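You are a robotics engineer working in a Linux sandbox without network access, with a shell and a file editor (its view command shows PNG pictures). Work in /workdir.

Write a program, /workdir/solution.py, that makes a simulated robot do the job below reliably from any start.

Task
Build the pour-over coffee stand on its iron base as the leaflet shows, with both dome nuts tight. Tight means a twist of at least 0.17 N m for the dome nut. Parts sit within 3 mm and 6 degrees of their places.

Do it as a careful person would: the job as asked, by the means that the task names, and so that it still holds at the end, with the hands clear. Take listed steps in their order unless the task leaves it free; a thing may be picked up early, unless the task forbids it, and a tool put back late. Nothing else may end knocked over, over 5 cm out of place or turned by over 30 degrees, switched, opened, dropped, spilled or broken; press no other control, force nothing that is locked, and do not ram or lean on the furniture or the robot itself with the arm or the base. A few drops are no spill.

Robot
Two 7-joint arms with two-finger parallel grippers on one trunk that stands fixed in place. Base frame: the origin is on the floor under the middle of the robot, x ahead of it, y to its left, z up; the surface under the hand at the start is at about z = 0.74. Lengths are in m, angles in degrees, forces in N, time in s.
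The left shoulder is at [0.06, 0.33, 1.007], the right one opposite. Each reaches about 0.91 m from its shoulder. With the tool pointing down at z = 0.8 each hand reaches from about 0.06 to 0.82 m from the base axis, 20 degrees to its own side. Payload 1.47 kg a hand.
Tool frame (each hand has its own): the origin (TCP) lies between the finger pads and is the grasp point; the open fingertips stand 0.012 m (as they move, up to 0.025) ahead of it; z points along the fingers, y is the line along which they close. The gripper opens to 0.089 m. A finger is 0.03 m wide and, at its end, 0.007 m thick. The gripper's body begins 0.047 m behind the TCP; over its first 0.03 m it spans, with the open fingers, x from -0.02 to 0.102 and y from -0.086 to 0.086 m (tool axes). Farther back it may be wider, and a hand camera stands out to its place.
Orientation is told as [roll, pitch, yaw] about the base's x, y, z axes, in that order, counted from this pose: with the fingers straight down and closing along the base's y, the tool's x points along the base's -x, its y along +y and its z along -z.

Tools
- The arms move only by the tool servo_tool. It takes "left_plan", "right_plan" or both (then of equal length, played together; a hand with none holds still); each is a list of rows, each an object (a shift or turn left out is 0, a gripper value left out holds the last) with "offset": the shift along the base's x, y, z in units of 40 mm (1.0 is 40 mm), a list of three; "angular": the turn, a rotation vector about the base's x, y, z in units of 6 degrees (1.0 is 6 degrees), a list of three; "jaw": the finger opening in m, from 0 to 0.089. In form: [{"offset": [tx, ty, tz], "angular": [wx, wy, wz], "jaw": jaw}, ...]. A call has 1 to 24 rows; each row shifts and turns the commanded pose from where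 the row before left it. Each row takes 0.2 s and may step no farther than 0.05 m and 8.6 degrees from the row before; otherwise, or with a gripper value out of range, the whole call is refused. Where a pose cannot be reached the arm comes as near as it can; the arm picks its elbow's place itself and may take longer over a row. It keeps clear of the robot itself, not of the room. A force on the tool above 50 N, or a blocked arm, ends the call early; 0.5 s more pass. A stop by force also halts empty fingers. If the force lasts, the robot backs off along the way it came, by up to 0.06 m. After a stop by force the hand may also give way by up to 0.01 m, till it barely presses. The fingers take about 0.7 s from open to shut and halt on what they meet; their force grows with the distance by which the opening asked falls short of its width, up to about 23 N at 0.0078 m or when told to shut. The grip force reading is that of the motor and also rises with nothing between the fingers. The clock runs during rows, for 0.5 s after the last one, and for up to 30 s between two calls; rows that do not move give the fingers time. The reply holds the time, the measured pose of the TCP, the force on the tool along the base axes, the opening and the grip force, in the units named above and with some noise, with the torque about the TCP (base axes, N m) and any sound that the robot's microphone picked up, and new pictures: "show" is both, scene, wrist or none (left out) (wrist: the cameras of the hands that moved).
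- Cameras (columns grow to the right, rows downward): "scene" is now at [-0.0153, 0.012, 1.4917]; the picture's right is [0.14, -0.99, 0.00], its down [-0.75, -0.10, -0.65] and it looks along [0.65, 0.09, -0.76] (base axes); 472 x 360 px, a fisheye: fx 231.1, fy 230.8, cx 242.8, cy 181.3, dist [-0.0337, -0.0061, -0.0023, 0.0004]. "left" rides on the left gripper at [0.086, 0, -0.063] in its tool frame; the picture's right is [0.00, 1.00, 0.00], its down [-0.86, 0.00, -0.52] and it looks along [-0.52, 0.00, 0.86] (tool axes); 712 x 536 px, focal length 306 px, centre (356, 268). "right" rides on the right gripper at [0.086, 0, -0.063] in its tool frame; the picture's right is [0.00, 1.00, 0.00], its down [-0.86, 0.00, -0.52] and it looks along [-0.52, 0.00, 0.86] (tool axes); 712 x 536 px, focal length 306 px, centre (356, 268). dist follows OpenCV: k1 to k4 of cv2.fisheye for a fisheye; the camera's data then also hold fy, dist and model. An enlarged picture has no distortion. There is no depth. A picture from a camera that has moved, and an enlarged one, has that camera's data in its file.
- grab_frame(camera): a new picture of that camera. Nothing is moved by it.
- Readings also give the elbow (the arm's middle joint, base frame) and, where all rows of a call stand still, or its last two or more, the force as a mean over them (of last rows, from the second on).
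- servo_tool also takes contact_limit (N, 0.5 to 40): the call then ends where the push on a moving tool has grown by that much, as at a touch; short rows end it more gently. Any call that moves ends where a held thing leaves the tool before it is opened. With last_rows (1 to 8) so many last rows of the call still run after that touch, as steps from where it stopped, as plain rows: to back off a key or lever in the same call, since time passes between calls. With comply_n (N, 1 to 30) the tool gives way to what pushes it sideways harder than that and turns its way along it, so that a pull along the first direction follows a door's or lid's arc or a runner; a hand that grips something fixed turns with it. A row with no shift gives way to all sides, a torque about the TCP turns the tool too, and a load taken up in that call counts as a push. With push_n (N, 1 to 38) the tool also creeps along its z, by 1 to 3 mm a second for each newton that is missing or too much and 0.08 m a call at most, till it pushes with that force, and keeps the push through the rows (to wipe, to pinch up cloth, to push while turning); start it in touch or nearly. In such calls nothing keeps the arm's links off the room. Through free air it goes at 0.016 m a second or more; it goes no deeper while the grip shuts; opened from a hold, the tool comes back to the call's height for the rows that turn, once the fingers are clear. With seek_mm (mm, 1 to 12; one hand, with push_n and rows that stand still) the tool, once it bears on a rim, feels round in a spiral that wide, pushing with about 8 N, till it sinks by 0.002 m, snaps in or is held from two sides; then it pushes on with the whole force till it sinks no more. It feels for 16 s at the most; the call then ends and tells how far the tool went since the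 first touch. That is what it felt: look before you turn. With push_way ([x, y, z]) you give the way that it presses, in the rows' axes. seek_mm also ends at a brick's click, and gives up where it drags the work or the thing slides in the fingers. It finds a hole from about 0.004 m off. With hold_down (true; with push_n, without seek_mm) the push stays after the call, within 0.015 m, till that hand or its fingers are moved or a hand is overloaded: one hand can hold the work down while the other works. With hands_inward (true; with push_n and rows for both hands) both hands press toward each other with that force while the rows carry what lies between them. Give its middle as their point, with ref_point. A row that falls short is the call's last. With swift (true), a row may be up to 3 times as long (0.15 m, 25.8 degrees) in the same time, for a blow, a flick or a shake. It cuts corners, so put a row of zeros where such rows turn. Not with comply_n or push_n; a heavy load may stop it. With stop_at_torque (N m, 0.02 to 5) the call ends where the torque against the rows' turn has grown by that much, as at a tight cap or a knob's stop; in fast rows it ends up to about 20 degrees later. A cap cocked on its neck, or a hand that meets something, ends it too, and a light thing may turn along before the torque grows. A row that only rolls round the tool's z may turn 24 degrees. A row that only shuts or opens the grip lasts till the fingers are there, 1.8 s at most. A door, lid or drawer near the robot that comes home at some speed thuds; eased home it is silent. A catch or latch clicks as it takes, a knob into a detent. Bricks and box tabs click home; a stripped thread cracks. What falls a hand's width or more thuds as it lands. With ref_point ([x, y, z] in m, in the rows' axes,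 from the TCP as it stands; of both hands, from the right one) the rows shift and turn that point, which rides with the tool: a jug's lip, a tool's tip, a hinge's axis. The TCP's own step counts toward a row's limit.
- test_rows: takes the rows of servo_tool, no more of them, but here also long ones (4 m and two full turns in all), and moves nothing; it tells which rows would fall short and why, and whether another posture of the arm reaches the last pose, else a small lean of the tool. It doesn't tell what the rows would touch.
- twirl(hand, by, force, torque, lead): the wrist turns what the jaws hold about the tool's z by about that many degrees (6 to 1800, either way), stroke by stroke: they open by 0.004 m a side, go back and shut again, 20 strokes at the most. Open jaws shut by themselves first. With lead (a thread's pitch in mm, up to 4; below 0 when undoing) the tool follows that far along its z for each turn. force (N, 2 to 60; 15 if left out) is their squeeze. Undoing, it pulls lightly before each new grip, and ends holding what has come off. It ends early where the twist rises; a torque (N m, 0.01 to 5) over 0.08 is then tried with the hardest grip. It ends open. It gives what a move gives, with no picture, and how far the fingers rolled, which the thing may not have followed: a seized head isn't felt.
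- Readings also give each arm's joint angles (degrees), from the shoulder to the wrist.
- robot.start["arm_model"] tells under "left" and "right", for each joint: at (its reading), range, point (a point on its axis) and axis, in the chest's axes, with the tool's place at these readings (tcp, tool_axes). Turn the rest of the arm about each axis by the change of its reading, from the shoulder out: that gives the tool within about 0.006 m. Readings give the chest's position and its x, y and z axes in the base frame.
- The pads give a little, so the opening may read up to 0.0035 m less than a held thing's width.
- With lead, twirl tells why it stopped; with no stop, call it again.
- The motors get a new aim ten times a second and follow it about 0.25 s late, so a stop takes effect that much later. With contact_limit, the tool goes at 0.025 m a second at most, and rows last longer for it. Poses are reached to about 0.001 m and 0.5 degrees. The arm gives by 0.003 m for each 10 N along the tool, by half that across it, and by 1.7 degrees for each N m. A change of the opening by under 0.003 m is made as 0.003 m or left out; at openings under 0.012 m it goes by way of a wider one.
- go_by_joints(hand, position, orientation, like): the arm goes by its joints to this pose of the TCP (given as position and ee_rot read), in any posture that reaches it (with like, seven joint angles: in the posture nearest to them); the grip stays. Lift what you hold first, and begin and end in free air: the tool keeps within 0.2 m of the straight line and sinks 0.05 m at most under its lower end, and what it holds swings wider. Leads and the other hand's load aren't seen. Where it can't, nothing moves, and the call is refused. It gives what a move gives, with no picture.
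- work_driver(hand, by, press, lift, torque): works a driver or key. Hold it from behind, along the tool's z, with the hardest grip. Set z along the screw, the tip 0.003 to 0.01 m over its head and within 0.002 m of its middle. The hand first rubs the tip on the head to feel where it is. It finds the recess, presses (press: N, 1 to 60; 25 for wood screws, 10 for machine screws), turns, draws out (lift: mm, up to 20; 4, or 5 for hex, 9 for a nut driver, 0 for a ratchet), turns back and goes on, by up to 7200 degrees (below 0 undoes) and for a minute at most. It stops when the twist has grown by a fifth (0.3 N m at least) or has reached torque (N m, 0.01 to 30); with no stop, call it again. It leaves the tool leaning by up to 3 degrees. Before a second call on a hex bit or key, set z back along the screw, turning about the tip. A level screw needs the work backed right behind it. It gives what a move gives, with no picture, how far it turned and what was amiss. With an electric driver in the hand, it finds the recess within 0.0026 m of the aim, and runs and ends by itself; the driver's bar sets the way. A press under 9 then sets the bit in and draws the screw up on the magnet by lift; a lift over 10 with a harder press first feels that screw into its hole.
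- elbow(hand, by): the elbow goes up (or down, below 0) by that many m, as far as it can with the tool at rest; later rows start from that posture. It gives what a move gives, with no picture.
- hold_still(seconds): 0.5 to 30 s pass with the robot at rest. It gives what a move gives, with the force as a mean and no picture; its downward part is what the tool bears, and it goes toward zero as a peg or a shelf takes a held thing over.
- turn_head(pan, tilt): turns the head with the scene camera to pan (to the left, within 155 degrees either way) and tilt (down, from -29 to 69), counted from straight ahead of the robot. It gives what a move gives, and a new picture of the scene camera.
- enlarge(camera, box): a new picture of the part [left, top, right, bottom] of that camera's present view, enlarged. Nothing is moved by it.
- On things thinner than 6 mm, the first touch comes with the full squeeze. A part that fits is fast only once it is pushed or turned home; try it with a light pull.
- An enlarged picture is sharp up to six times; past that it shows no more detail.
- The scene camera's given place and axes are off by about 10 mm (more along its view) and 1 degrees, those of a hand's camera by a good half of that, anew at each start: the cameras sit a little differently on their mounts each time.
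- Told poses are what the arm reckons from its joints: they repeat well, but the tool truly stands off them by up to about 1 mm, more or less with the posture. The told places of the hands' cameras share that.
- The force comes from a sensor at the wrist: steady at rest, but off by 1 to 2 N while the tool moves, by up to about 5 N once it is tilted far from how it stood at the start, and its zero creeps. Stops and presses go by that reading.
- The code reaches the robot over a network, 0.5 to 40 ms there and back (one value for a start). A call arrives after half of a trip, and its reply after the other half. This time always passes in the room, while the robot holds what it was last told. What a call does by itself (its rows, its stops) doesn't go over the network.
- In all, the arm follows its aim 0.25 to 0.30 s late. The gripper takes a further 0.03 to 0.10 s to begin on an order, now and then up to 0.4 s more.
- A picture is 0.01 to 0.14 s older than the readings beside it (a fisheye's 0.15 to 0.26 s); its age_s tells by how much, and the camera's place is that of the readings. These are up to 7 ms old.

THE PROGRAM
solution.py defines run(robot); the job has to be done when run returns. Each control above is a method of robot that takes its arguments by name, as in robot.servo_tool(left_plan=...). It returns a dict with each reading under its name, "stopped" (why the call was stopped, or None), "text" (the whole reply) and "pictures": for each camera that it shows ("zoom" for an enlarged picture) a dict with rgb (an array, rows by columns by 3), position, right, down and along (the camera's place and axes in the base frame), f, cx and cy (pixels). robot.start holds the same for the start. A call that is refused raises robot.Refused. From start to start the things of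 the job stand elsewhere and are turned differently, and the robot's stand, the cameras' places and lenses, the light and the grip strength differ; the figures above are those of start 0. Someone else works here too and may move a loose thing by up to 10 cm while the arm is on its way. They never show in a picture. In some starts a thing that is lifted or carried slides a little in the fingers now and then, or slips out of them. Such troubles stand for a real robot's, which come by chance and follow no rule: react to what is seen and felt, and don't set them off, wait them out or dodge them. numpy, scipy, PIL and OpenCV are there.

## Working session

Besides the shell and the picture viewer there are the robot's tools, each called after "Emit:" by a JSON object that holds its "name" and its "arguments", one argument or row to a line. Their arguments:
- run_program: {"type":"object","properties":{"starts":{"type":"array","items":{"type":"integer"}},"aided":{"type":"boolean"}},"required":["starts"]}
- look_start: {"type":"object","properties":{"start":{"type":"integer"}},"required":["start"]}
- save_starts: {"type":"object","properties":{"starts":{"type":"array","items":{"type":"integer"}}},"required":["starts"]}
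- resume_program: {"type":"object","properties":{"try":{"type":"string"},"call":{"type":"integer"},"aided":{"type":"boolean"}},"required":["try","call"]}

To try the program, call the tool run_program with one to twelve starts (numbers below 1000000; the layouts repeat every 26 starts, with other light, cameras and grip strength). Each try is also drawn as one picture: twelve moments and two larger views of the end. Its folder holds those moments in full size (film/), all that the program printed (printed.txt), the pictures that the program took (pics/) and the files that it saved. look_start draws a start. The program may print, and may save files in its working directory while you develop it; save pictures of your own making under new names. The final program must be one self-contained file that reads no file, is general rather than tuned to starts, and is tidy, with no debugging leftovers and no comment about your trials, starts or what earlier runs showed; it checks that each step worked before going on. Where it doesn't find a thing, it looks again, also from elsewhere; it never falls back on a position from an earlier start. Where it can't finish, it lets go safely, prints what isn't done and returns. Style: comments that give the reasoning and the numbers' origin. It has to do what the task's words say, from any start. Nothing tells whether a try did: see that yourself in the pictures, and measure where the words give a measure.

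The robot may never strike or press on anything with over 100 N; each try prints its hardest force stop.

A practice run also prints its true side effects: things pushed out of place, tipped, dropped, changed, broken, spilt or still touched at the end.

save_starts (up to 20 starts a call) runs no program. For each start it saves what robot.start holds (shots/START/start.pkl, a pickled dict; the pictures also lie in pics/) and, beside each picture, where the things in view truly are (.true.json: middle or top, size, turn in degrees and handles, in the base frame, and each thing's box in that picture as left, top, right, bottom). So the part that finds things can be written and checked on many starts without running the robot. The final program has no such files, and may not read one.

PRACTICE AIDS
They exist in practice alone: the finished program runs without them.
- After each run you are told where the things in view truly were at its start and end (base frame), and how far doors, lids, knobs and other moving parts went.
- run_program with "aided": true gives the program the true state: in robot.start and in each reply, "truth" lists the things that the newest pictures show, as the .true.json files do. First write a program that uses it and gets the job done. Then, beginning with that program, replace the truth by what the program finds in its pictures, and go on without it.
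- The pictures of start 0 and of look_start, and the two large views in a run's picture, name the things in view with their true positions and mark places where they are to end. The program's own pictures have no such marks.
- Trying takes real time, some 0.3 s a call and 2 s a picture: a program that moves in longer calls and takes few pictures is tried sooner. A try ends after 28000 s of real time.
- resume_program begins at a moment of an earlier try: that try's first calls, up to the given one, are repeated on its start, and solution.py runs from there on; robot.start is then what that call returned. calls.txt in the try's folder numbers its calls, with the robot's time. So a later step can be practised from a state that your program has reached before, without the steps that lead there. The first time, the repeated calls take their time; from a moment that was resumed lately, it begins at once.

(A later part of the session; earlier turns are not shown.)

```bash
cd /workdir && sed -n 1,530p solution.py
```

```text
"""Build the pour-over coffee stand: posts, beaker, bridge, dome nuts, dripper, filter.

The parts are found by fitting their outlines to the hand cameras' pictures. A held part is
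measured again in the hand, by the camera that also sees its seat, so that the errors of camera
and arm cancel and a part that slid in the fingers is still set down right. Each step is checked
by feel and in a picture; after a mishap the parts are searched for anew and the step is redone.
Lengths are in m and angles in degrees. A pose is a 4 x 4 matrix in the base frame.
"""
import copy
import dataclasses
import functools
import itertools
import math
from collections import Counter, namedtuple

import cv2
import numpy as np
from scipy import ndimage
from scipy.optimize import least_squares
from scipy.spatial import ConvexHull
from scipy.spatial.transform import Rotation

MM = 0.001


class Trouble(Exception):
    """A step did not work out; the text says what was seen or felt."""


class Askew(Trouble):
    """A part is not as it should be, but it was seen clearly and need not be searched for."""


class Lost(Trouble):
    """A part was not found from any side, so trying again is of no use."""


# ---------------------------------------------------------------- poses

def shift(x=0.0, y=0.0, z=0.0):
    pose = np.eye(4)
    pose[:3, 3] = x, y, z
    return pose


def spin(x=0.0, y=0.0, z=0.0):
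    """The turn by a rotation vector in degrees."""
    pose = np.eye(4)
    pose[:3, :3] = Rotation.from_rotvec([x, y, z], degrees=True).as_matrix()
    return pose


def apply(pose, points):
    return np.asarray(points) @ pose[:3, :3].T + pose[:3, 3]


def inverse(pose):
    return np.linalg.inv(pose)


def turn_between(a, b):
    """The rotation vector (base axes, degrees) that takes pose a's axes to pose b's."""
    return Rotation.from_matrix(b[:3, :3] @ a[:3, :3].T).as_rotvec(degrees=True)


def heading(vector):
    return math.degrees(math.atan2(vector[1], vector[0]))


def lean(pose):
    """The angle between the pose's z and the vertical."""
    return math.degrees(math.acos(np.clip(pose[2, 2], -1, 1)))


def apart(a, b):
    """The distance between two poses, seen from above."""
    return float(np.linalg.norm(a[:2, 3] - b[:2, 3]))


def wrap(angle, period=360):
    return (angle + period / 2) % period - period / 2


# ---------------------------------------------------------------- the parts' shapes
# Sizes are in mm, measured on the parts from several calibrated views. A shape is a list of
# convex pieces; its origin lies in the middle of its underside, with z up.
# A cue weighs the relative steps of red, green and blue from outside to inside of an outline;
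# relative steps do not depend on the light's brightness or the camera's colour cast.
BRASS = (1.0, 0.0, -1.0)     # more saturated than the wooden table
GOLD = (1.2, 0.0, -0.4)      # a bright brass rim against dark iron or shadow
DARK = (-0.6, -0.3, 0.0)     # iron and black plastic
WALNUT = (0.0, -0.6, -0.3)   # short of green and blue beside wood, iron and brass alike
GREEN = (-1.5, 1.5, 0.0)     # glaze
GLASS = (-4.0, 3.0, 1.0)     # only a tint, hence the high gain
CORK = (1.0, -1.5, -0.5)     # the beaker's band: redder and darker than glass and table
GLARE = (0.0, 0.0, 0.5)      # flat brass that mirrors a lamp
LIGHT = (0.8, 0.0, 0.0)      # a pale floor or wall inside a dark rim
RED = (3.0, -3.8, 0.8)       # walnut alone, and not the tape or a shadow
GREY = (-1.5, 0.0, 1.5)      # steel mesh, less saturated than the table

# A solid piece hides the outlines of its fellows. A mark is a line drawn on the part; with a
# window, it shows only where it is seen through that opening. Of two cues, either will do.
Piece = namedtuple('Piece', 'corners cues solid window')


def block(half_x, half_y, z0, z1, x=0.0, y=0.0):
    return MM * np.array(list(itertools.product(
        (x - half_x, x + half_x), (y - half_y, y + half_y), {z0, z1})))


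def lathe(*profile):
    """The corners of a round body with these (radius, height) pairs."""
    a = np.linspace(0, 2 * np.pi, 48, endpoint=False)
    return MM * np.vstack([np.c_[r * np.cos(a), r * np.sin(a), np.full(len(a), z)]
                           for r, z in profile])


def rounded(corners, radius):
    """The body, grown all round by the radius."""
    ways = np.array([way for way in itertools.product((-1, 0, 1), repeat=3) if any(way)])
    grown = np.vstack(corners[:, None] + MM * radius * ways / np.linalg.norm(ways, axis=1, keepdims=True))
    return grown[ConvexHull(grown).vertices]


def solid(corners, *cues):
    return Piece(corners, np.resize(cues, (2, 3)) if cues else None, True, None)


def mark(corners, *cues, sign=1, window=None):
    return Piece(corners, sign * np.resize(cues, (2, 3)), False, window)


# The same measures, where the steps need them by name.
SOCKET_X, SOCKET_TOP, PLATE_TOP = 76 * MM, 38 * MM, 14 * MM
POST_WOOD, POST_TOP = 112 * MM, 132 * MM
BEAKER_TOP, BRIDGE_THICK = 92 * MM, 8 * MM

SHAPES = {
    'base': [solid(np.vstack([block(98, 50, 2, 12), block(96.5, 48.5, 0, 14)]), DARK)]
    + [piece for x in (-76, 76) for piece in (
        solid(block(11.35, 11.35, 14, 38, x)),
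        mark(block(11.35, 11.35, 38, 38, x), GOLD),
        mark(block(8.35, 8.35, 38, 38, x), GOLD, sign=-1))]
    + [solid(lathe((33.6, 14), (33.6, 20))), mark(lathe((33.6, 20)), GOLD), mark(lathe((31, 20)), GOLD, sign=-1)],
    'post': [solid(rounded(block(6.8, 6.8, 1.2, 110.8), 1.2), WALNUT, BRASS),
             solid(lathe((3, 112), (3, 129), (2, 132))),
             mark(lathe((3, 112), (3, 129), (2, 132)), BRASS)],
    'beaker': [solid(lathe((29, 0), (30, 2), (30, 92)), GLASS, LIGHT)]
    + [mark(lathe((30.1, z)), CORK, np.negative(CORK)) for z in (56, 78)],
    'bridge': [solid(block(87.9, 10.9, 0.1, 7.9), BRASS, GLARE),
               solid(lathe((34, 0), (35, 1), (35, 7), (34, 8)), BRASS, GLARE)],
    'nut': [solid(lathe((12.2, 0), (12.2, 12.5)), BRASS),
            solid(lathe((10.2, 12.5), (9.4, 15.4), (7.2, 18.4), (3.9, 20.3), (0, 21)), BRASS)],
    # Both cones mirror the table, so their rims and floors are the lines to go by.
    'dripper': [solid(lathe((28.2, 16), (46, 65.4))), solid(lathe((33, 10.5), (33, 13.5))),
                solid(lathe((24.5, 0), (24.5, 10))),
                mark(lathe((45.8, 65.3)), GREEN), mark(lathe((42.5, 66.5)), LIGHT, sign=-1),
                mark(lathe((23.1, 16.2)), LIGHT, window=lathe((42, 66.5)))],
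    'filter': [solid(lathe((21.5, 0), (45.8, 64.8))),
               mark(lathe((43, 58.3), (45.8, 64.8)), DARK, np.negative(GREEN)),
               mark(lathe((41, 58.6)), LIGHT, window=lathe((43, 64.8))),
               mark(lathe((20.5, 2.3)), LIGHT, window=lathe((42, 64.8)))],
    # These are only kept clear of. A neighbour's place and the leaflet begin at x = 0.
    'holder': [solid(block(57, 28, 0, 8)), solid(block(47, 17, 8, 32))],
    'rest': [solid(block(59, 6, 0, 5)), solid(block(6, 24, 0, 14, 59)), solid(block(6, 24, 0, 14, -59))],
    'neighbour': [solid(block(200, 600, 0, 60, 225)), solid(block(200, 600, 0, 160, 360))],
    'leaflet': [solid(np.vstack([block(90, 800, 0, 0, 90), block(1, 800, 280, 280, 90)]))],
}
# A part that has fallen over shows its side, and may lie against any background.
TOPPLED = {
    'post': [solid(SHAPES['post'][0].corners, RED), *SHAPES['post'][1:]],
    'dripper': [solid(piece.corners, GREEN) for piece in SHAPES['dripper'] if piece.solid],
    'filter': [solid(SHAPES['filter'][0].corners, GREY, DARK), SHAPES['filter'][1]],
}
# The cones can also come to rest on their rims.
UPTURNED = {
    'dripper': TOPPLED['dripper'],
    'filter': [TOPPLED['filter'][0], mark(lathe((21.5, 0)), GREY)],
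}


def shape_at(kind, pose):
    if kind in UPTURNED and lean(pose) > 135:
        return UPTURNED[kind]
    return TOPPLED[kind] if kind in TOPPLED and lean(pose) > 45 else SHAPES[kind]


OPEN = 0.089  # the gripper's full opening


def tip_ahead(opening):
    """How far the fingertips stand ahead of the TCP: on their 55 mm links, 12 mm open and 25 mm shut."""
    return math.sqrt(0.055 ** 2 - (opening / 2 - 0.009) ** 2) - 0.030


def finger_blocks(opening, sizes=((16, 7, 0, 16), (16, 13, 16, 42), (19, 24, 42, 55), (20, 41, 55, 85))):
    """Both fingers in the tool frame, from the tip to the knuckle.

    Each block has a half width, a thickness, and how far behind the tip it begins and ends.
    """
    half, tip = opening / 2 / MM, tip_ahead(opening) / MM
    return [block(width, thick / 2, tip - back, tip - front, y=side * (half + thick / 2))
            for side in (-1, 1) for width, thick, front, back in sizes]


def filled(bodies):
    """Points at most 12 mm apart all through the boxes round these bodies."""
    return np.vstack([list(itertools.product(*(np.linspace(a, b, int((b - a) / 0.012) + 2)
                                                for a, b in zip(body.min(0), body.max(0)))))
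                      for body in bodies])


@functools.lru_cache(None)
def hand_points(opening, width):
    """The hand in the tool frame, open and shut on this width, as measured with the other hand's camera."""
    tip = tip_ahead(opening) / MM
    body = filled(finger_blocks(opening) + finger_blocks(width)[::4] + [
        block(11, 55 + 0.37 * opening / MM, tip - 90, tip - 55),            # knuckles
        block(26, 54, -85, -47), block(39, 54, -160, -85),                  # body
        block(13, 18, -121, -77, x=-43),                                    # cable box
        block(25, 9, -125, -85, x=55), block(21, 17, -100, -55, x=91),      # bracket and camera
        block(50, 50, -260, -160)])                                         # wrist
    # The last bend of the arm may stand out to any side.
    return np.vstack([body, lathe((85, -205), (115, -215), (120, -250), (110, -290))])


@functools.lru_cache(None)
def facets(kind):
    """For each solid piece of a shape: its box and the planes of its faces."""
    return [(piece.corners.min(0), piece.corners.max(0),
             np.unique(ConvexHull(piece.corners).equations.round(6), axis=0))
            for piece in SHAPES[kind] if piece.solid]


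# ---------------------------------------------------------------- seeing

def told_camera(picture):
    pose = shift(*picture['position'])
    axes = np.column_stack([picture['right'], picture['down'], picture['along']])
    pose[:3, :3] = Rotation.from_matrix(axes).as_matrix()
    return pose


class View:
    """A picture with its camera; eye is the camera's pose in the tool frame."""

    def __init__(self, picture, tool, eye, opening):
        self.f, self.centre = picture['f'], np.array([picture['cx'], picture['cy']])
        self.rgb, self.tool, self.opening = picture['rgb'], tool, opening
        self.size = np.array(self.rgb.shape[1::-1])
        # The offset keeps the grain of near-black pixels from counting as large relative steps.
        self.colour = cv2.GaussianBlur(self.rgb.astype(np.float32) + 12, (0, 0), 0.7)
        self.mount(eye)

    def mount(self, eye):
        """Place the camera, and mark as free the pixels that the hand itself does not fill."""
        self.pose = self.tool @ eye
        self.free = np.ones(self.rgb.shape[:2], np.uint8)
        self.free[max(0, int(self.centre[1] + 0.66 * self.f)):] = 0  # the camera's own housing
        self.free = self.hiding([apply(self.tool, b) for b in finger_blocks(self.opening)]).free

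    def local(self, points):
        return (points - self.pose[:3, 3]) @ self.pose[:3, :3]

    def project(self, points):
        p = self.local(points)
        return self.centre + self.f * p[..., :2] / np.maximum(p[..., 2:], 0.005)

    def scale(self, points):
        """Pixels per metre at these points."""
        return self.f / np.maximum(self.local(points)[..., 2], 0.005)

    def hull(self, corners):
        """The corners on a convex piece's outline, in order, and their pixels."""
        uv = self.project(corners).astype(np.float32)
        order = cv2.convexHull(uv, returnPoints=False).ravel()
        return corners[order], uv[order]

    def hiding(self, bodies):
        """This view with these convex bodies, and 2 pixels round them, no longer counted as free."""
        view, hidden = copy.copy(self), np.zeros_like(self.free)
        for corners in bodies:
            if self.local(corners)[:, 2].max() > 0.02:
                cv2.fillConvexPoly(hidden, np.int32(self.hull(corners)[1]), 1)
        view.free = self.free & (1 - cv2.dilate(hidden, np.ones((5, 5), np.uint8)))
        return view


def watching(views, points):
    """The five views that show most of these points, the nearest first."""
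    shown = {view: is_free(view.free, view.project(points[None])).mean() for view in views}
    ranked = sorted(views, key=lambda view: np.linalg.norm(view.pose[:2, 3] - points.mean(0)[:2]) - 0.3 * shown[view])
    return [view for view in ranked if shown[view] > 0.3][:5]


def sample(image, uv, border=cv2.BORDER_REPLICATE):
    """The image at a 2-D grid of pixel positions; a pixel's middle lies at +0.5."""
    return cv2.remap(image, np.float32(uv - 0.5), None, cv2.INTER_LINEAR, borderMode=border)


def is_free(mask, uv):
    return sample(mask, uv, cv2.BORDER_CONSTANT) > 0


def outside(polygon, points):
    """How far 2-D points lie beyond the sides of a convex polygon; below 0 inside it."""
    out = (np.roll(polygon, -1, 0) - polygon)[:, ::-1] * [1, -1]
    out = out / (np.linalg.norm(out, axis=1, keepdims=True) + 1e-9)
    return (points @ out.T - (polygon * out).sum(1)).max(1)


Outline = namedtuple('Outline', 'points normals cues')


def outline(shape, pose, view, mask, spacing):
    """Points on the shape's visible outlines, with outward normals in the picture and cues."""
    hulls = [view.hull(apply(pose, piece.corners)) for piece in shape]
    found = []
    for piece, (corners, uv) in zip(shape, hulls):
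        if piece.cues is None or len(uv) < 3 or view.local(corners)[:, 2].min() < 0.02:
            continue
        sides, edges = np.roll(corners, -1, 0) - corners, np.roll(uv, -1, 0) - uv
        lengths = np.linalg.norm(edges, axis=1) + 1e-9
        ends = np.cumsum(lengths)
        at = np.arange(0.5, ends[-1] / spacing) * spacing
        k = np.searchsorted(ends, at)
        points = corners[k] + sides[k] * (1 - (ends[k] - at) / lengths[k])[:, None]
        normals = edges[k, ::-1] * [1, -1] / lengths[k, None]
        if not len(points):
            continue
        pixels = view.project(points)
        keep = is_free(mask, pixels[None])[0]
        for other, (_, rim) in zip(shape, hulls):
            if piece.solid and other.solid and other is not piece:
                keep &= outside(rim, pixels) > 1
        if piece.window is not None:
            keep &= outside(view.hull(apply(pose, piece.window))[1], pixels) < 0
        found.append((points[keep], normals[keep], np.tile(piece.cues, (keep.sum(), 1, 1))))
    found = found or [(np.zeros((0, 3)), np.zeros((0, 2)), np.zeros((0, 2, 3)))]
    return Outline(*map(np.vstack, zip(*found)))


EDGE = 0.08  # the least cue step that counts as an edge: above the grain and the wood's pattern


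def clearest(changes, cues):
    """For each point's row of colour changes: the step in the better of the point's two cues."""
    return np.maximum(*(changes @ np.float32(cues[:, k, :, None]) for k in (0, 1)))[..., 0]


def nearest_edges(view, line, span):
    """For each outline point: how many pixels out along its normal the best edge lies."""
    steps = np.arange(-14, 15) / 12
    uv = view.project(line.points)[:, None] + line.normals[:, None] * (span[:, None] * steps)[..., None]
    colour = sample(view.colour, uv)
    change = (colour[:, :-4] - colour[:, 4:]) / colour.mean(1, keepdims=True)
    strength = clearest(change, line.cues)
    # The step is taken over a third of the span; a short span sees only part of a soft edge.
    strength *= np.maximum(1, 6 / span)[:, None]
    peak = np.zeros(strength.shape, bool)
    peak[:, 1:-1] = (strength[:, 1:-1] >= strength[:, :-2]) & (strength[:, 1:-1] > strength[:, 2:])
    merit = np.sqrt(np.maximum(strength, 0)) * peak * (1 - 0.5 * steps[2:-2] ** 2)
    k, n = np.clip(merit.argmax(1), 1, 23), np.arange(len(span))
    before, best, after = strength[n, k - 1], strength[n, k], strength[n, k + 1]
    fraction = 0.5 * (after - before) / np.maximum(2 * best - before - after, 1e-6)
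    return (k - 12 + np.clip(fraction, -1, 1)) / 12 * span, peak[n, k] & (best > EDGE)


Fit = namedtuple('Fit', 'pose support count')

# How far (mm) along and by how much (degrees) about x, y and z a fit may leave its first guess.
ON_TABLE = (20, 20, 1, 0.01, 0.01, 10)
UPRIGHT = (20, 20, 20, 0.01, 0.01, 10)
LOOSE = (20, 20, 20, 15, 15, 15)
NEAR = (20, 20, 2, 0.01, 0.01, 10)     # a thing that was seen before, and rests as it did then
KNOWN = (2, 2, 2, 0.01, 0.01, 3)       # and has not been moved: only the arms' own errors tell
IN_HAND = (10, 0.7, 10, 0.4, 10, 0.4)  # between flat pads, it slides along the tool's x and z and turns about y
IN_SEAT = (1, 1, 10, 3, 3, 3)


def fit(shape, guess, views, freedom=ON_TABLE, spans=(3, 2, 1.2, 0.7, 0.5), frame=None):
    """Move the shape till its outlines lie on the pictures' edges.

    Each round looks for edges within a span (mm) of the outlines and solves for the pose by
    reweighted least squares. The freedom counts in the frame, or else in the base's axes.
    support is the share of the visible points that end on an edge. Wood grain, shadows and
    neighbours lend a wrong pose about a third; a right one has a half at least, mostly over 0.7.
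    """
    prior = np.diag(1 / (np.array(freedom) * np.repeat([MM, math.radians(1)], 3)) ** 2)
    frame = shift(*guess[:3, 3]) if frame is None else frame
    pose, riding, support, count = frame, inverse(frame) @ guess, 0.0, 0
    for span in spans:
        rows = []
        for view in views:
            spacing = np.clip(2 * MM * view.scale(guess[:3, 3]), 2.5, 6)
            line = outline(shape, pose @ riding, view, view.free, spacing)
            if not len(line.points):
                continue
            scale = view.scale(line.points)
            reach = np.maximum(span * MM * scale, 2.0)
            offset, seen = nearest_edges(view, line, reach)
            # The normal's direction in space: moving a point along it moves its pixel outward.
            p = view.local(line.points)
            way = np.c_[line.normals, -(line.normals * p[:, :2]).sum(1) / p[:, 2]] * scale[:, None]
            way = way @ view.pose[:3, :3].T @ pose[:3, :3]
            lever = np.cross(apply(inverse(pose), line.points), way)
            # An edge is found to 0.7 pixels, and the shapes are true to 0.2 mm.
            rows.append((np.c_[way, lever], offset, seen, reach, np.hypot(0.7, 0.2 * MM * scale)))
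        if not rows:
            return Fit(guess, 0.0, 0)
        slope, offset, seen, reach, noise = map(np.concatenate, zip(*rows))
        gone = inverse(frame) @ pose
        gone = np.r_[gone[:3, 3], Rotation.from_matrix(gone[:3, :3]).as_rotvec()]
        step = np.zeros(6)
        for width in (0.8, 0.5, 0.3, 0.2, 0.2):
            miss = (offset - slope @ step) / np.maximum(width * reach, noise)
            # Neighbouring points share their errors, so ten of them count as one.
            weight = seen / (1 + miss ** 2) ** 2 / noise ** 2 / 10
            step = np.linalg.solve(slope.T * weight @ slope + prior,
                                   slope.T * weight @ offset - prior @ gone)
        pose = pose @ shift(*step[:3]) @ spin(*np.degrees(step[3:]))
        support, count = np.mean(seen & (abs(offset - slope @ step) < 1.5 * noise)), len(seen)
    return Fit(pose @ riding, float(support), count)


def scan(shape, guesses, views, radius, step, axes=np.eye(3)[:2]):
    """Slide each guess over a grid along two axes; give (score, pose), the best guess first."""
    line = np.arange(-radius, radius + step / 2, step)
    grid = np.array(list(itertools.product(line, line))) @ axes
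    totals = np.zeros((len(guesses), 2, len(grid)))
    for view in views:
        gap = max(1.0, step * view.scale(guesses[0][:3, 3]))
        if gap > 40:  # the guess lies next to the lens or behind it
            continue
        image = np.log(cv2.GaussianBlur(view.colour, (0, 0), 0.4 * gap))
        everywhere = np.ones_like(view.free)
        for total, guess in zip(totals, guesses):
            points, normals, cues = outline(shape, guess, view, everywhere, 3 * gap)
            if len(points):
                uv = view.project(points[:, None] + grid)
                out = gap * normals[:, None]
                edge = clearest(sample(image, uv - out) - sample(image, uv + out), cues)
                free = is_free(view.free, uv)
                total += (np.clip(edge / (5 * EDGE), -1, 1) * free).sum(0), 0.8 * free.sum(0) + 0.2 * len(uv)
    scores = totals[:, 0] / (totals[:, 1] + 12)  # a handful of points proves little
    best = [(s.max(), shift(*grid[s.argmax()]) @ guess) for s, guess in zip(scores, guesses)]
    return sorted(best, key=lambda pair: -pair[0])


CELL = 3 * MM  # about three pixels of a survey picture


def level_map(views, heights, area):
    """The area (x0, x1, y0, y1) from above: x, y and the log colour against the table's.

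    The views are laid onto level planes at the given heights. They agree only about things that
    really are at those heights, so their median drops what merely lines up in one picture.
    """
    x, y = np.meshgrid(np.arange(area[0], area[1], CELL), np.arange(area[2], area[3], CELL), indexing='ij')
    layers = []
    for view, z in itertools.product(views, heights):
        uv = view.project(np.dstack([x, y, np.full(x.shape, z)]))
        layer, free = np.log(sample(view.colour, uv)), is_free(view.free, uv)
        if free.any():
            layers.append(np.ma.array(layer - np.median(layer[free], axis=0), mask=np.dstack([~free] * 3)))
    colour = np.ma.median(np.ma.stack(layers), axis=0).filled(0) if layers else np.zeros(x.shape + (3,))
    return x, y, colour


def blobs(views, cue, heights, size, area):
    """Places in the area where a patch of this size stands out in the cue, the clearest first."""
    x, y, colour = level_map(views, heights, area)
    contrast = (ndimage.gaussian_filter(colour @ cue, 0.25 * size / CELL, mode='constant')
                - ndimage.gaussian_filter(colour @ cue, 0.8 * size / CELL, mode='constant'))
    peaks = np.flatnonzero(contrast == ndimage.maximum_filter(contrast, int(size / CELL) | 1))
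    peaks = peaks[np.argsort(-contrast.flat[peaks])]
    return list(zip(x.flat[peaks], y.flat[peaks]))


def calibrate(views):
    """The camera's true place on its mount, from views of the same things from several sides.

    Two rays to one feature meet only if the mount is right. Returns the correction, or None if
    too few features agree.
    """
    sift, features = cv2.SIFT_create(2000, contrastThreshold=0.015), []
    for view in views:
        keys, words = sift.detectAndCompute(cv2.cvtColor(view.rgb, cv2.COLOR_RGB2GRAY), view.free)
        if len(keys) > 10:
            # OpenCV's SIFT reports positions a quarter pixel short of this picture convention.
            uv = (np.array([key.pt for key in keys]) + 0.25 - view.centre) / view.f
            rays = np.c_[uv, np.ones(len(uv))]
            features.append((view.pose, rays / np.linalg.norm(rays, axis=1, keepdims=True),
                             np.sqrt(words / words.sum(1, keepdims=True))))
    pairs = [(told_a, rays_a[best.queryIdx], told_b, rays_b[best.trainIdx])
             for (told_a, rays_a, words_a), (told_b, rays_b, words_b) in itertools.combinations(features, 2)
             for best, second in cv2.BFMatcher().knnMatch(words_a, words_b, k=2)
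             if best.distance < 0.75 * second.distance]
    if len(pairs) < 100:
        return None
    told_a, rays_a, told_b, rays_b = map(np.array, zip(*pairs))

    def mount(x):
        return shift(*x[:3] * MM) @ spin(*x[3:])

    def meet(x):
        """By how many pixels the rays of each pair miss, and how far away they pass."""
        a, b = told_a @ mount(x), told_b @ mount(x)
        u, v = np.einsum('nij,nj->ni', a[:, :3, :3], rays_a), np.einsum('nij,nj->ni', b[:, :3, :3], rays_b)
        base, across = b[:, :3, 3] - a[:, :3, 3], np.cross(u, v)
        sine = np.linalg.norm(across, axis=1) + 1e-9
        far = np.array([(np.cross(base, ray) * across).sum(1) / sine ** 2 for ray in (v, u)])
        return (base * across).sum(1) / sine / np.hypot(*far) * views[0].f, far

    # A mount that is off by 10 mm and a degree lets rays miss by 15 pixels; then the gate narrows.
    x = np.zeros(6)
    for gate, soft in ((15, 3), (4, 0.5), (1.5, 0.3)):
        miss, far = meet(x)
        keep = (abs(miss) < gate) & (far.min(0) > 0.1) & (far.max(0) < 0.8)
        if keep.sum() < 80:
            return None
        x = least_squares(lambda x: meet(x)[0][keep], x, loss='cauchy', f_scale=soft).x
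    return mount(x)


# ---------------------------------------------------------------- moving

FINGERS_DOWN = spin(x=180)  # with the camera on the far side, the wrist is mid-way in its range
```

```bash
cd /workdir && cat src/z_dev.py; cat resume.sh; grep -n "D(" src/g_job.py src/d_arm.py | cut -c1-220
```

```text
# ================= DEV TAIL (not part of the program) =================
import sys,pickle,traceback,time as _time
_log=None; _n=[0]; _shots=[]; _truth={}
def D(*a): print(*a,file=_log); _log.flush()
def _fmt(T): return '(%.1f %.1f %.1f) yaw %.1f lean %.1f'%(*(T[:3,3]*1e3),heading(T[:3,0]),lean(T))
_fit=fit
def fit(shape,guess,views,*a,**k):
    r=_fit(shape,guess,views,*a,**k)
    who=sys._getframe(1).f_code.co_name
    if who not in('sightings','refine_mount','<listcomp>') and _log:
        name=next((n for n,s in SHAPES.items() if s is shape),'?'); _n[0]+=1
        D('  fit#%d %s/%s %s v%s sup %.2f n %d moved %s'%(_n[0],sys._getframe(2).f_code.co_name,who,name,[getattr(v,'id',-1) for v in views],r.support,r.count,np.round((r.pose-guess)[:3,3]*1e3,1)),_fmt(r.pose))
        _fits.append((_n[0],name,shape if name=='?' else None,guess,[getattr(v,'id',-1) for v in views],a,dict(k,free=[np.packbits(v.free) for v in views] if len(views)<4 else None),r.pose))
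    return r
_fits=[]
_look=Arm.look
def _lk(self,*a,**k):
    v=_look(self,*a,**k); v.id=len(_shots); _shots.append(dict(side=self.side,png=cv2.imencode('.jpg',v.rgb[...,::-1],[cv2.IMWRITE_JPEG_QUALITY,97,cv2.IMWRITE_JPEG_SAMPLING_FACTOR,cv2.IMWRITE_JPEG_SAMPLING_FACTOR_444])[1],pose=v.pose,f=v.f,centre=v.centre,tool=v.tool,opening=v.opening)); return v
_mount=View.mount
def _mt(self,eye):
    _mount(self,eye)
    if hasattr(self,'id'): _shots[self.id]['pose']=self.pose
View.mount=_mt
Arm.look=_lk
class _Spy:
    def __init__(s,r): s.r=r; s.start=r.start; s.Refused=r.Refused; s.n=0
    def __getattr__(s,name):
        def f(**k):
            r=getattr(s.r,name)(**k); s.n+=1
            s.truth=r.get('truth') or []
            if name in('grab_frame','enlarge'): return r
            side='left' if 'left_plan' in k or k.get('hand')=='left' else 'right'
            opt={a:b for a,b in k.items() if not a.endswith('_plan') and a not in('position','orientation','like','hand')}
            if side+'_position' in r:
                known=('time:','left_','right_','chest','head pan','left joints allow','right joints allow')
                extra=[l for l in r['text'].split('\n') if not l.startswith(known)]
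                fr=sys._getframe(1); names=[]
                while fr and len(names)<3:
                    if fr.f_code.co_name not in('servo','follow','go'): names.append(fr.f_code.co_name)
                    fr=fr.f_back
                D('%d t%.0f %s %s %s'%(s.n,r['time'],side[0].upper(),'<'.join(names[:2]),opt or ''),np.round(np.array(r[side+'_position'])*1e3,1).tolist(),'F',r[side+'_ft_force'],'T',r[side+'_ft_torque'],'jaw %.1f/%.0f'%(r[side+'_grip_width']*1e3,r[side+'_grip_force']),'q',[int(q) for q in r[side+'_joint angles']],'STOP '+str(r['stopped']).replace('the force on the tool changed by as much as was asked; the commanded pose now lies on the row\'s line, as far along as the tool got','TOUCH') if r['stopped'] else '',[e for e in extra if e!=r['stopped']] or '')
            else: D(s.n,name,r['text'])
            return r
        return f
def _save():
    out=_shots
    pickle.dump(dict(states=_states,views=out,fits=[(n,name,None if sh is None else [tuple(p) for p in sh],g,ids,a,k,T) for n,name,sh,g,ids,a,k,T in _fits]),open('data.pkl','wb'))
_states=[]; _spy=[None]; _fp=Job.fit_part
def _dump(job):
    th=job.parts+job.fixtures
    return dict(call=_spy[0].n,things=[(t.kind,t.pose.tolist()) for t in th],np=len(job.parts),stand=[th.index(t) for t in job.stand],area=[float(a) for a in job.area],arm=job.arms.index(job.arm),
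      arms=[dict(told_eye=a.told_eye.tolist(),table=float(a.table),eye=a.eye.tolist(),aim=a.aim.tolist()) for a in job.arms])
def _fit_part(self,seat):
    if _skip: return _skip.pop(0)
    _states.append(_dump(self)); D('STEP',len(self.stand),seat.kind,'call',_spy[0].n,'real %.0f'%(_time.time()-_t0)); return _fp(self,seat)
Job.fit_part=_fit_part; _skip=[]; _t0=_time.time()
def _restore(robot,st):
    P=robot.start.setdefault('pictures',{})
    for s_ in('left','right'): P.setdefault(s_,dict(position=[0,0,0],right=[1,0,0],down=[0,1,0],along=[0,0,1]))
    job=Job(robot); th=[Thing(k,np.array(p)) for k,p in st['things']]
    job.parts,job.fixtures=th[:st['np']],th[st['np']:]; job.stand=[th[i] for i in st['stand']]; job.area=tuple(st['area']); job.arm=job.arms[st['arm']]
    for a,d in zip(job.arms,st['arms']): a.told_eye,a.table,a.eye,a.aim=np.array(d['told_eye']),d['table'],np.array(d['eye']),np.array(d['aim'])
    _skip[:]=job.stand[1:]; _spy[0].n=st['call']; ff=job.far_first
    def far_first(seats):
        done=[t for t in job.stand if t.kind==seats[0].kind]
        return sorted(seats,key=lambda s:apart(s.pose(),done[0].pose)) if done else ff(seats)
    job.far_first=far_first
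    return job
_run=globals().get('run')
def run(robot):
    global _log
    _log=open('log.txt','w'); t=_time.time()
    _spy[0]=_Spy(robot)
    try: (globals().get('dev') or _run)(_spy[0])
    except Exception: D(traceback.format_exc()); print('CRASH',traceback.format_exc()[-200:])
    import resource; D('real',round(_time.time()-t),'cpu',round(_time.process_time()),'MB',resource.getrusage(0).ru_maxrss//1024); _save()
#!/bin/bash
# resume.sh RUN STEP [extra]: builds solution.py that goes on from the saved state before that step (= number of parts in the stand)
cd /workdir
python3 - "$1" "$2" <<'PY'
import pickle,sys
st=[s for s in pickle.load(open(f'runs/{sys.argv[1]}/data.pkl','rb'))['states'] if len(s['stand'])==int(sys.argv[2])][0]
open('tmp/_res.py','w').write(f'_ST={st!r}\ndef dev(robot):\n    _restore(robot,_ST).build()\n'); print('resume at call',st['call'])
PY
[ -n "$3" ] && cat "$3" >> tmp/_res.py
./build.sh dev tmp/_res.py
src/g_job.py:106:                D('FOUND', part.kind, _fmt(pose), round(merit, 2), 'was', _fmt(part.pose))
src/g_job.py:171:        D('  SEE', thing.kind, 'kept %.2f' % kept.support, np.round((kept.pose - thing.pose)[:3, 3] * 1e3, 1), 'slid %.2f' % slid.support, np.round((slid.pose - thing.pose)[:3, 3] * 1e3, 1), slid.count)
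src/g_job.py:216:        D('  GRIP', np.round((inverse(tool) @ seen.pose @ inverse(self.in_hand))[:3, 3] * 1e3, 1), np.round(turn_between(self.in_hand, inverse(tool) @ seen.pose), 1))
src/g_job.py:240:        D('  SITS', part.kind, round(seen.support, 2), seen.count, _fmt(off))
src/g_job.py:265:            D('  TUMBLED', round(seen.support, 2), _fmt(seen.pose))
src/g_job.py:327:        D('  dip', round((height - depth) * 1e3, 1))
src/g_job.py:361:            D('  left', started, touched, round(still_to_go() * 1e3, 2), np.round((arm.pose - goal(0))[:2, 3] * 1e3, 2))
src/g_job.py:454:            D('PLAN', seat.kind, plan.arm.side, round(plan.merit * 1e3, 1), 'grip', [g is plan.grip for g in GRIPS[seat.kind]].index(True), plan.pick_turn, plan.put_turn, _fmt(part.pose), 'relay ' + _fmt
src/g_job.py:510:                D('TROUBLE', trouble)
```

```bash
cd /workdir && sed -n 530,712p solution.py; sed -n 1074,1255p solution.py
```

```text
def hand(x, y, z, yaw=0.0, tilt=0.0, roll=0.0):
    """A tool pose. The camera stands off toward yaw; tilt swings the fingers that way too."""
    return shift(x, y, z) @ spin(z=yaw) @ spin(y=-tilt) @ spin(x=roll) @ FINGERS_DOWN


class Arm:
    """One arm with its gripper and camera."""

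    def __init__(self, robot, side):
        self.robot, self.side = robot, side
        self.sign = 1 if side == 'left' else -1
        self.shoulder = np.array([0.06, 0.33 * self.sign, 1.007])
        self.table = 0.74  # the table's height as this arm reckons it; refined in the survey
        self.read(robot.start)
        # Rows count from the last commanded pose, which the arm misses by up to 0.7 mm.
        self.aim = self.pose
        self.eye = self.told_eye = inverse(self.pose) @ told_camera(robot.start['pictures'][side])
        self.last = None

    def read(self, reply):
        self.reply = reply
        self.pose = shift(*reply[f'{self.side}_position'])
        turn = Rotation.from_euler('xyz', reply[f'{self.side}_ee_rot'], degrees=True)
        self.pose[:3, :3] = turn.as_matrix() @ np.diag([-1, 1, -1])
        self.opening = reply[f'{self.side}_grip_width']

    def spare_reach(self, pose):
        """The wrist's margin to a stretched arm, a folded one, and the other arm's shoulder.

        From the arm model: the links span 0.649 m at most, and the wrist's middle lies 0.247 m
        behind the TCP and 0.076 m off the tool's axis, on the side toward the shoulder. The robot
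        keeps it about 0.3 m from the other shoulder.
        """
        way, other = apply(inverse(pose), [self.shoulder, self.shoulder * [1, -1, 1]]) + [0, 0, 0.247]
        span = math.hypot(math.hypot(way[0], way[1]) - 0.076, way[2])
        return min(0.649 - span, span - 0.17, np.linalg.norm(other) - 0.32)

    def leaned(self, pose, spare=4 * MM):
        """The pose, leaned outward just as far as a stretched arm calls for."""
        outward = spin(z=self.bearing(pose))[:3, 1]
        for angle in np.arange(0, 30, 0.5):
            leaning = spin(*-angle * outward) @ pose
            leaning[:3, 3] = pose[:3, 3]
            if self.spare_reach(leaning) >= spare:
                return leaning
        return pose

    def bearing(self, pose):
        return heading(pose[:3, 3] - self.shoulder)

    def line(self, goal, count, start=None):
        """Poses from start to goal, turning the way round that spares the wrist's range."""
        start = self.aim if start is None else start
        yaw = wrap(heading(goal[:3, 0]) - heading(start[:3, 0]))
        if abs(yaw) > 45:
            now = self.sign * self.reply[f'{self.side}_joint angles'][6]
            then = now + yaw - self.bearing(goal) + self.bearing(start)
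            yaw += wrap(then) - then
        rest, poses = turn_between(start, spin(z=-yaw) @ goal), []
        for t in np.arange(1, count + 1) / count:
            pose = spin(z=yaw * t) @ spin(*rest * t) @ start
            pose[:3, 3] = (1 - t) * start[:3, 3] + t * goal[:3, 3]
            poses.append(pose)
        return poses

    def swing(self, pose):
        """Go by the joints, high above the table, to the posture with the elbow on top.

        Left to itself the elbow wanders from move to move, till a joint is at its end.
        """
        bearing = self.bearing(pose)
        # Shoulder, elbow and wrist lie in one upright plane, with the bends half way in their ranges.
        like = [-self.sign * bearing, 20, 0, 90, 0, 60, self.sign * wrap(heading(pose[:3, 0]) - bearing)]
        turn = Rotation.from_matrix(pose[:3, :3] @ np.diag([-1, 1, -1])).as_euler('xyz', degrees=True)
        try:
            self.read(self.robot.go_by_joints(hand=self.side, position=pose[:3, 3].tolist(),
                                              orientation=turn.tolist(), like=like))
            self.aim = pose if np.linalg.norm((pose - self.pose)[:3, 3]) < 2 * MM else self.pose
        except self.robot.Refused:
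            self.go(*map(self.leaned, self.line(pose, 12)))

    def servo(self, rows, **options):
        """Play rows, 24 to a call. Returns why a call was stopped, or None."""
        for first in range(0, len(rows), 24):
            self.read(self.robot.servo_tool(**{f'{self.side}_plan': rows[first:first + 24]}, **options))
            stopped = self.reply['stopped']
            if stopped or 'out of reach' in self.reply['text']:
                self.aim = self.pose  # the robot now counts from where the tool got
            if stopped and 'left the tool' in stopped:
                raise Trouble(f'a part slipped out of the {self.side} hand')
            if stopped:
                return stopped
        return None

    def follow(self, poses, step=0.03, rest=2, jaw=None, **options):
        """Go through the poses in rows of at most step (m) and 8 degrees, then let the arm settle.

        A row is told in units of 40 mm and 6 degrees.
        """
        rows = []
        for pose in poses:
            way, turn = pose[:3, 3] - self.aim[:3, 3], turn_between(self.aim, pose)
            count = max(1, math.ceil(np.linalg.norm(way) / step - 1e-6), math.ceil(np.linalg.norm(turn) / 8))
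            rows += [{'offset': (way / count / 0.04).tolist(), 'angular': (turn / count / 6).tolist()}] * count
            self.aim = pose
        rows += [{'offset': [0, 0, 0]}] * rest
        if jaw is not None:
            rows[0] = {**rows[0], 'jaw': jaw}
        return self.servo(rows, **options)

    def go(self, *poses, rest=2, **options):
        """A move through free air, which has to arrive."""
        for _ in range(2):
            stopped = self.follow(poses, rest=rest, **options)
            short = np.linalg.norm(self.pose[:3, 3] - poses[-1][:3, 3])
            if stopped:
                raise Trouble(f'the {self.side} arm was {stopped}')
            # The arm sags by up to 2.5 mm, and without rows of rest it is still on its way.
            if short < (3 if rest else 6) * MM and apart(self.aim, poses[-1]) < MM:
                return
            self.aim, poses = self.pose, poses[-1:]
        if short > 3 * MM:
            raise Trouble(f'the {self.side} arm ended {short / MM:.0f} mm from its aim')

    def rise(self, height, **options):
        self.go(shift(z=height) @ self.aim, **options)

    def feel(self, goal, step, limit=5):
        """Go to the goal, but stop at a touch. Returns whether there was one.

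        The motors follow 0.25 s late, so the hand runs on for about one step after a touch.
        """
        start = self.aim
        stopped = self.follow([goal], step, rest=1, contact_limit=limit)
        if stopped and "row's line" in stopped:
            # The rows now count from the point on their line that the tool got to.
            way = (goal - start)[:3, 3]
            share = (self.pose - start)[:3, 3] @ way / (way @ way)
            self.aim = spin(*share * turn_between(start, goal)) @ start
            self.aim[:3, 3] = start[:3, 3] + share * way
        return bool(stopped)

    def twirl(self, **options):
        """Turn the held nut. Returns why that ended, or None."""
        self.read(self.robot.twirl(hand=self.side, **options))
        self.aim = self.pose
        return self.reply['stopped']

    def settle(self):
        self.servo([{'offset': [0, 0, 0]}])

    def set_jaw(self, opening):
        self.servo([{'jaw': float(opening)}, {'offset': [0, 0, 0]}])

    def look(self, at=None):
        """A picture of the hand's camera; given points, an enlargement of them in the last one."""
        if at is None:
            picture = self.robot.grab_frame(camera=self.side)['pictures'][self.side]
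        else:
            uv, size = self.last.project(at), self.last.size
            low, high = uv.min(0) - 8, uv.max(0) + 8
            # Past six times, an enlargement shows no more detail.
            half = size / 2 * np.clip(((high - low) / size).max(), 1 / 6, 1)
            middle = np.clip((low + high) / 2, half, size - half)
            box = np.r_[middle - half, middle + half].round().astype(int).tolist()
            picture = self.robot.enlarge(camera=self.side, box=box)['pictures']['zoom']
        # The picture's data tell the tool's turn more finely than a reply does. The position stays
        # the reply's: the two differ by up to 1 mm, and it is the reply's that the rows go by.
        tool = told_camera(picture) @ inverse(self.told_eye)
        tool[:3, 3] = self.pose[:3, 3]
        self.pose = tool
        view = View(picture, tool, self.eye, self.opening)
        self.last = view if at is None else self.last
        return view


# ---------------------------------------------------------------- finding the parts

class Thing:
    """A part and where it was last seen."""

    def __init__(self, kind, pose):

class Seat(namedtuple('Seat', 'kind host offset depth')):
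    """Where a part goes: its pose on the host, and how far above that the two can first touch."""

    def pose(self):
        return self.host.pose @ self.offset


HIGH = 1.02  # a hand at this height passes over the finished stand (0.94) with its camera
# The reach of a foot that goes into a hole, from its middle toward the diagonal.
FOOT = {'post': 11.3 * MM, 'beaker': 30 * MM, 'dripper': 24.5 * MM}
CONES = 'dripper', 'filter'


def socket(kind, pose):
    """For a post in its seat, the socket round it, whose edges are easily taken for the post's."""
    return [apply(pose, block(13, 13, 0, 24))] if kind == 'post' else []


class Job:
    def __init__(self, robot):
        self.mishaps = Trouble, robot.Refused
        self.arms = [Arm(robot, side) for side in ('left', 'right')]
        self.parts, self.fixtures, self.stand = [], [], []
        self.area, self.first_views = TABLE_AREA, []
        self.held = self.in_hand = None  # the part in the fingers, and its pose in the tool frame
        self.grip, self.failed = None, Counter()  # the last grip used, and how often each has failed

    def of_kind(self, kind):
        return [part for part in self.parts if part.kind == kind]

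    def loose(self):
        return [part for part in self.parts if part not in self.stand]

    def others(self, *things):
        return [thing for thing in self.parts + self.fixtures if thing not in things]

    # ------------------------------------------------------------ finding everything

    def look_round(self):
        """Survey the table with both hands, from other places too if need be."""
        right = self.arms[1]
        right.swing(station(right, PARK))
        for nudge in NUDGES:
            try:
                return self.find_parts([survey(arm, nudge) for arm in self.arms])
            except Trouble as trouble:
                print(f'Looking round: {trouble}.')
        raise Trouble('the parts were not all found')

    def find_parts(self, own_views):
        """Find every part in the two hands' pictures, and from them what stands round about."""
        views, table = own_views[0] + own_views[1], self.arm.table
        parts, area = [], TABLE_AREA
        for kind, facts in KINDS.items():
            found = sightings(kind, views, table, area, parts)[:facts.count]
            if sum(seen.support > facts.support for seen in found) < facts.count:
                raise Trouble(f'a {kind} is missing')
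            parts += [Thing(kind, seen.pose) for seen in found]
            if kind == 'base':
                base = parts[0]
                area = own_area(views, table, base)
                # Each arm is off in height by its own millimetre or two.
                for arm, own in zip(self.arms, own_views):
                    arm.table = fit(base.shape, base.pose, own, UPRIGHT).pose[2, 3]
        self.parts, self.stand, self.area = parts, [base], area
        self.first_views = self.without(self.loose(), views)
        a, b = [post.pose[:3, 3] for post in self.of_kind('post')]
        _, back, low, high = area
        self.fixtures = [
            Thing('holder', shift(*(a + b)[:2] / 2, table) @ spin(z=heading(a - b))),
            Thing('rest', shift(z=-KINDS['bridge'].foot) @ self.of_kind('bridge')[0].pose),
            Thing('leaflet', shift(back, 0, table)),
            Thing('neighbour', shift(0.6, low, table) @ spin(z=-90)),
            Thing('neighbour', shift(0.6, high, table) @ spin(z=90))]

    @staticmethod
    def without(parts, views):
        return [view.hiding([body for part in parts for body in part.bodies()]) for view in views]

    def look_again(self, seat):
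        """Find the base and all loose parts anew; go on looking from elsewhere while one is missing."""
        views, missing = [], [self.stand[0]] + self.loose()
        for nudge, beyond in zip(NUDGES, (0.08, 0.2, 0.2)):
            for arm in sorted(self.arms, key=lambda arm: arm is not self.arm):
                self.use(arm)
                for place in SURVEY[1:]:
                    self.fly(station(arm, place, nudge))
                    arm.set_jaw(OPEN)
                    views.append(arm.look())
            for part in list(missing):
                seen = self.see(part, watching(views, part.corners()))
                if seen.support > 0.7 and seen.count > 60:
                    self.update(part, seen.pose)
                    missing.remove(part)
            for part in list(missing):
                known = [other for other in self.parts if other not in missing and other.kind != 'base']
                hints = [part.pose] + [shift(z=5 * MM) @ seat.pose()] * (part.kind == seat.kind)
                # All but the flat parts can roll over the tape.
                area = self.area + np.array([0, 0, -beyond, beyond]) * (KINDS[part.kind].lying is not None)
                merit, pose = search(part, hints, self.without(known, views), self.first_views, self.arm.table, area)
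                if merit > 0.45:
                    self.update(part, pose)
                    missing.remove(part)
            if not missing:
                return
        raise Lost(f'the {missing[0].kind} is nowhere to be seen')

    # ------------------------------------------------------------ moving about

    def use(self, arm):
        """Work with this arm from now on; the other one makes way."""
        if arm is not self.arm:
            self.fly(station(self.arm, PARK))
            for thing in self.others():
                thing.pose = shift(z=arm.table - self.arm.table) @ thing.pose
            self.arm = arm

    def fly(self, goal):
        """Take the empty hand over everything to a high pose, with the arm in a fresh posture."""
        arm = self.arm
        if arm.aim[2, 3] < HIGH - MM:
            arm.go(arm.leaned(shift(z=HIGH - arm.aim[2, 3]) @ arm.aim), rest=0)
        arm.swing(arm.leaned(shift(z=max(0, HIGH - goal[2, 3])) @ goal, 15 * MM))

    def travel(self, goal):
        """Carry the held part up, across and down, in separate calls so that no corner is cut."""
        arm = self.arm
        arm.go(arm.leaned(LIFT @ arm.aim), step=0.01)
        points = np.vstack([hand_points(self.grip.opening, self.grip.width), filled(self.held.bodies(self.in_hand))])
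        across = way_across(arm, goal, points, self.others(self.held))
        if across[0][2, 3] > arm.aim[2, 3] + MM:
            arm.go(across[0], rest=0)
        arm.go(*across[1:], rest=0)
        arm.go(arm.leaned(goal))

    def clear_of(self, part, tool):
        """The tool pose drawn back and raised till the whole hand is 15 mm over the part."""
        lowest = apply(tool @ BACK, hand_points(self.grip.opening, self.grip.width))[:, 2].min()
        return self.arm.leaned(shift(z=max(0, part.corners()[:, 2].max() + 15 * MM - lowest)) @ tool @ BACK)

    # ------------------------------------------------------------ measuring

    def unhidden(self, thing, views):
        """The views without the parts that stand in front of the thing."""
        middle, clear = thing.corners().mean(0), []
        for view in views:
            eye = view.pose[:3, 3]
            bodies = [body for other in self.parts if other not in (thing, self.held) for body in other.bodies()
                      if np.linalg.norm(body.mean(0) - eye) < np.linalg.norm(middle - eye)
                      and body[:, 2].max() > thing.pose[2, 3] + 10 * MM]
            if self.held not in (None, thing):
                bodies += self.held.bodies(view.tool @ self.in_hand)
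            clear.append(view.hiding(bodies))
        return clear

    def see(self, thing, views):
        """Fit a standing thing within a few millimetres of where it is expected.

        A view that shows only parallel edges fits as well anywhere along them. So the fit stays
        by the expected pose, unless one farther off explains clearly more.
        """
        views = self.unhidden(thing, views)
        _, other = scan(thing.shape, [thing.pose], views, 4 * MM, MM)[0]
        kept, slid = fit(thing.shape, thing.pose, views, KNOWN), fit(thing.shape, other, views, NEAR)
        return slid if slid.support > kept.support + 0.04 else kept

    def locate(self, thing, views):
        """Bring a standing thing's pose up to date."""
        seen = self.see(thing, views)
        if seen.support < 0.4:
            raise Trouble(f'the {thing.kind} is not where it was')
        self.update(thing, seen.pose)

    def update(self, thing, pose):
        """What has been built moves as one."""
        change = pose @ inverse(thing.pose)
        for moved in self.stand if thing in self.stand else [thing]:
            moved.pose = change @ moved.pose

    def expect(self, parts, view):
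```

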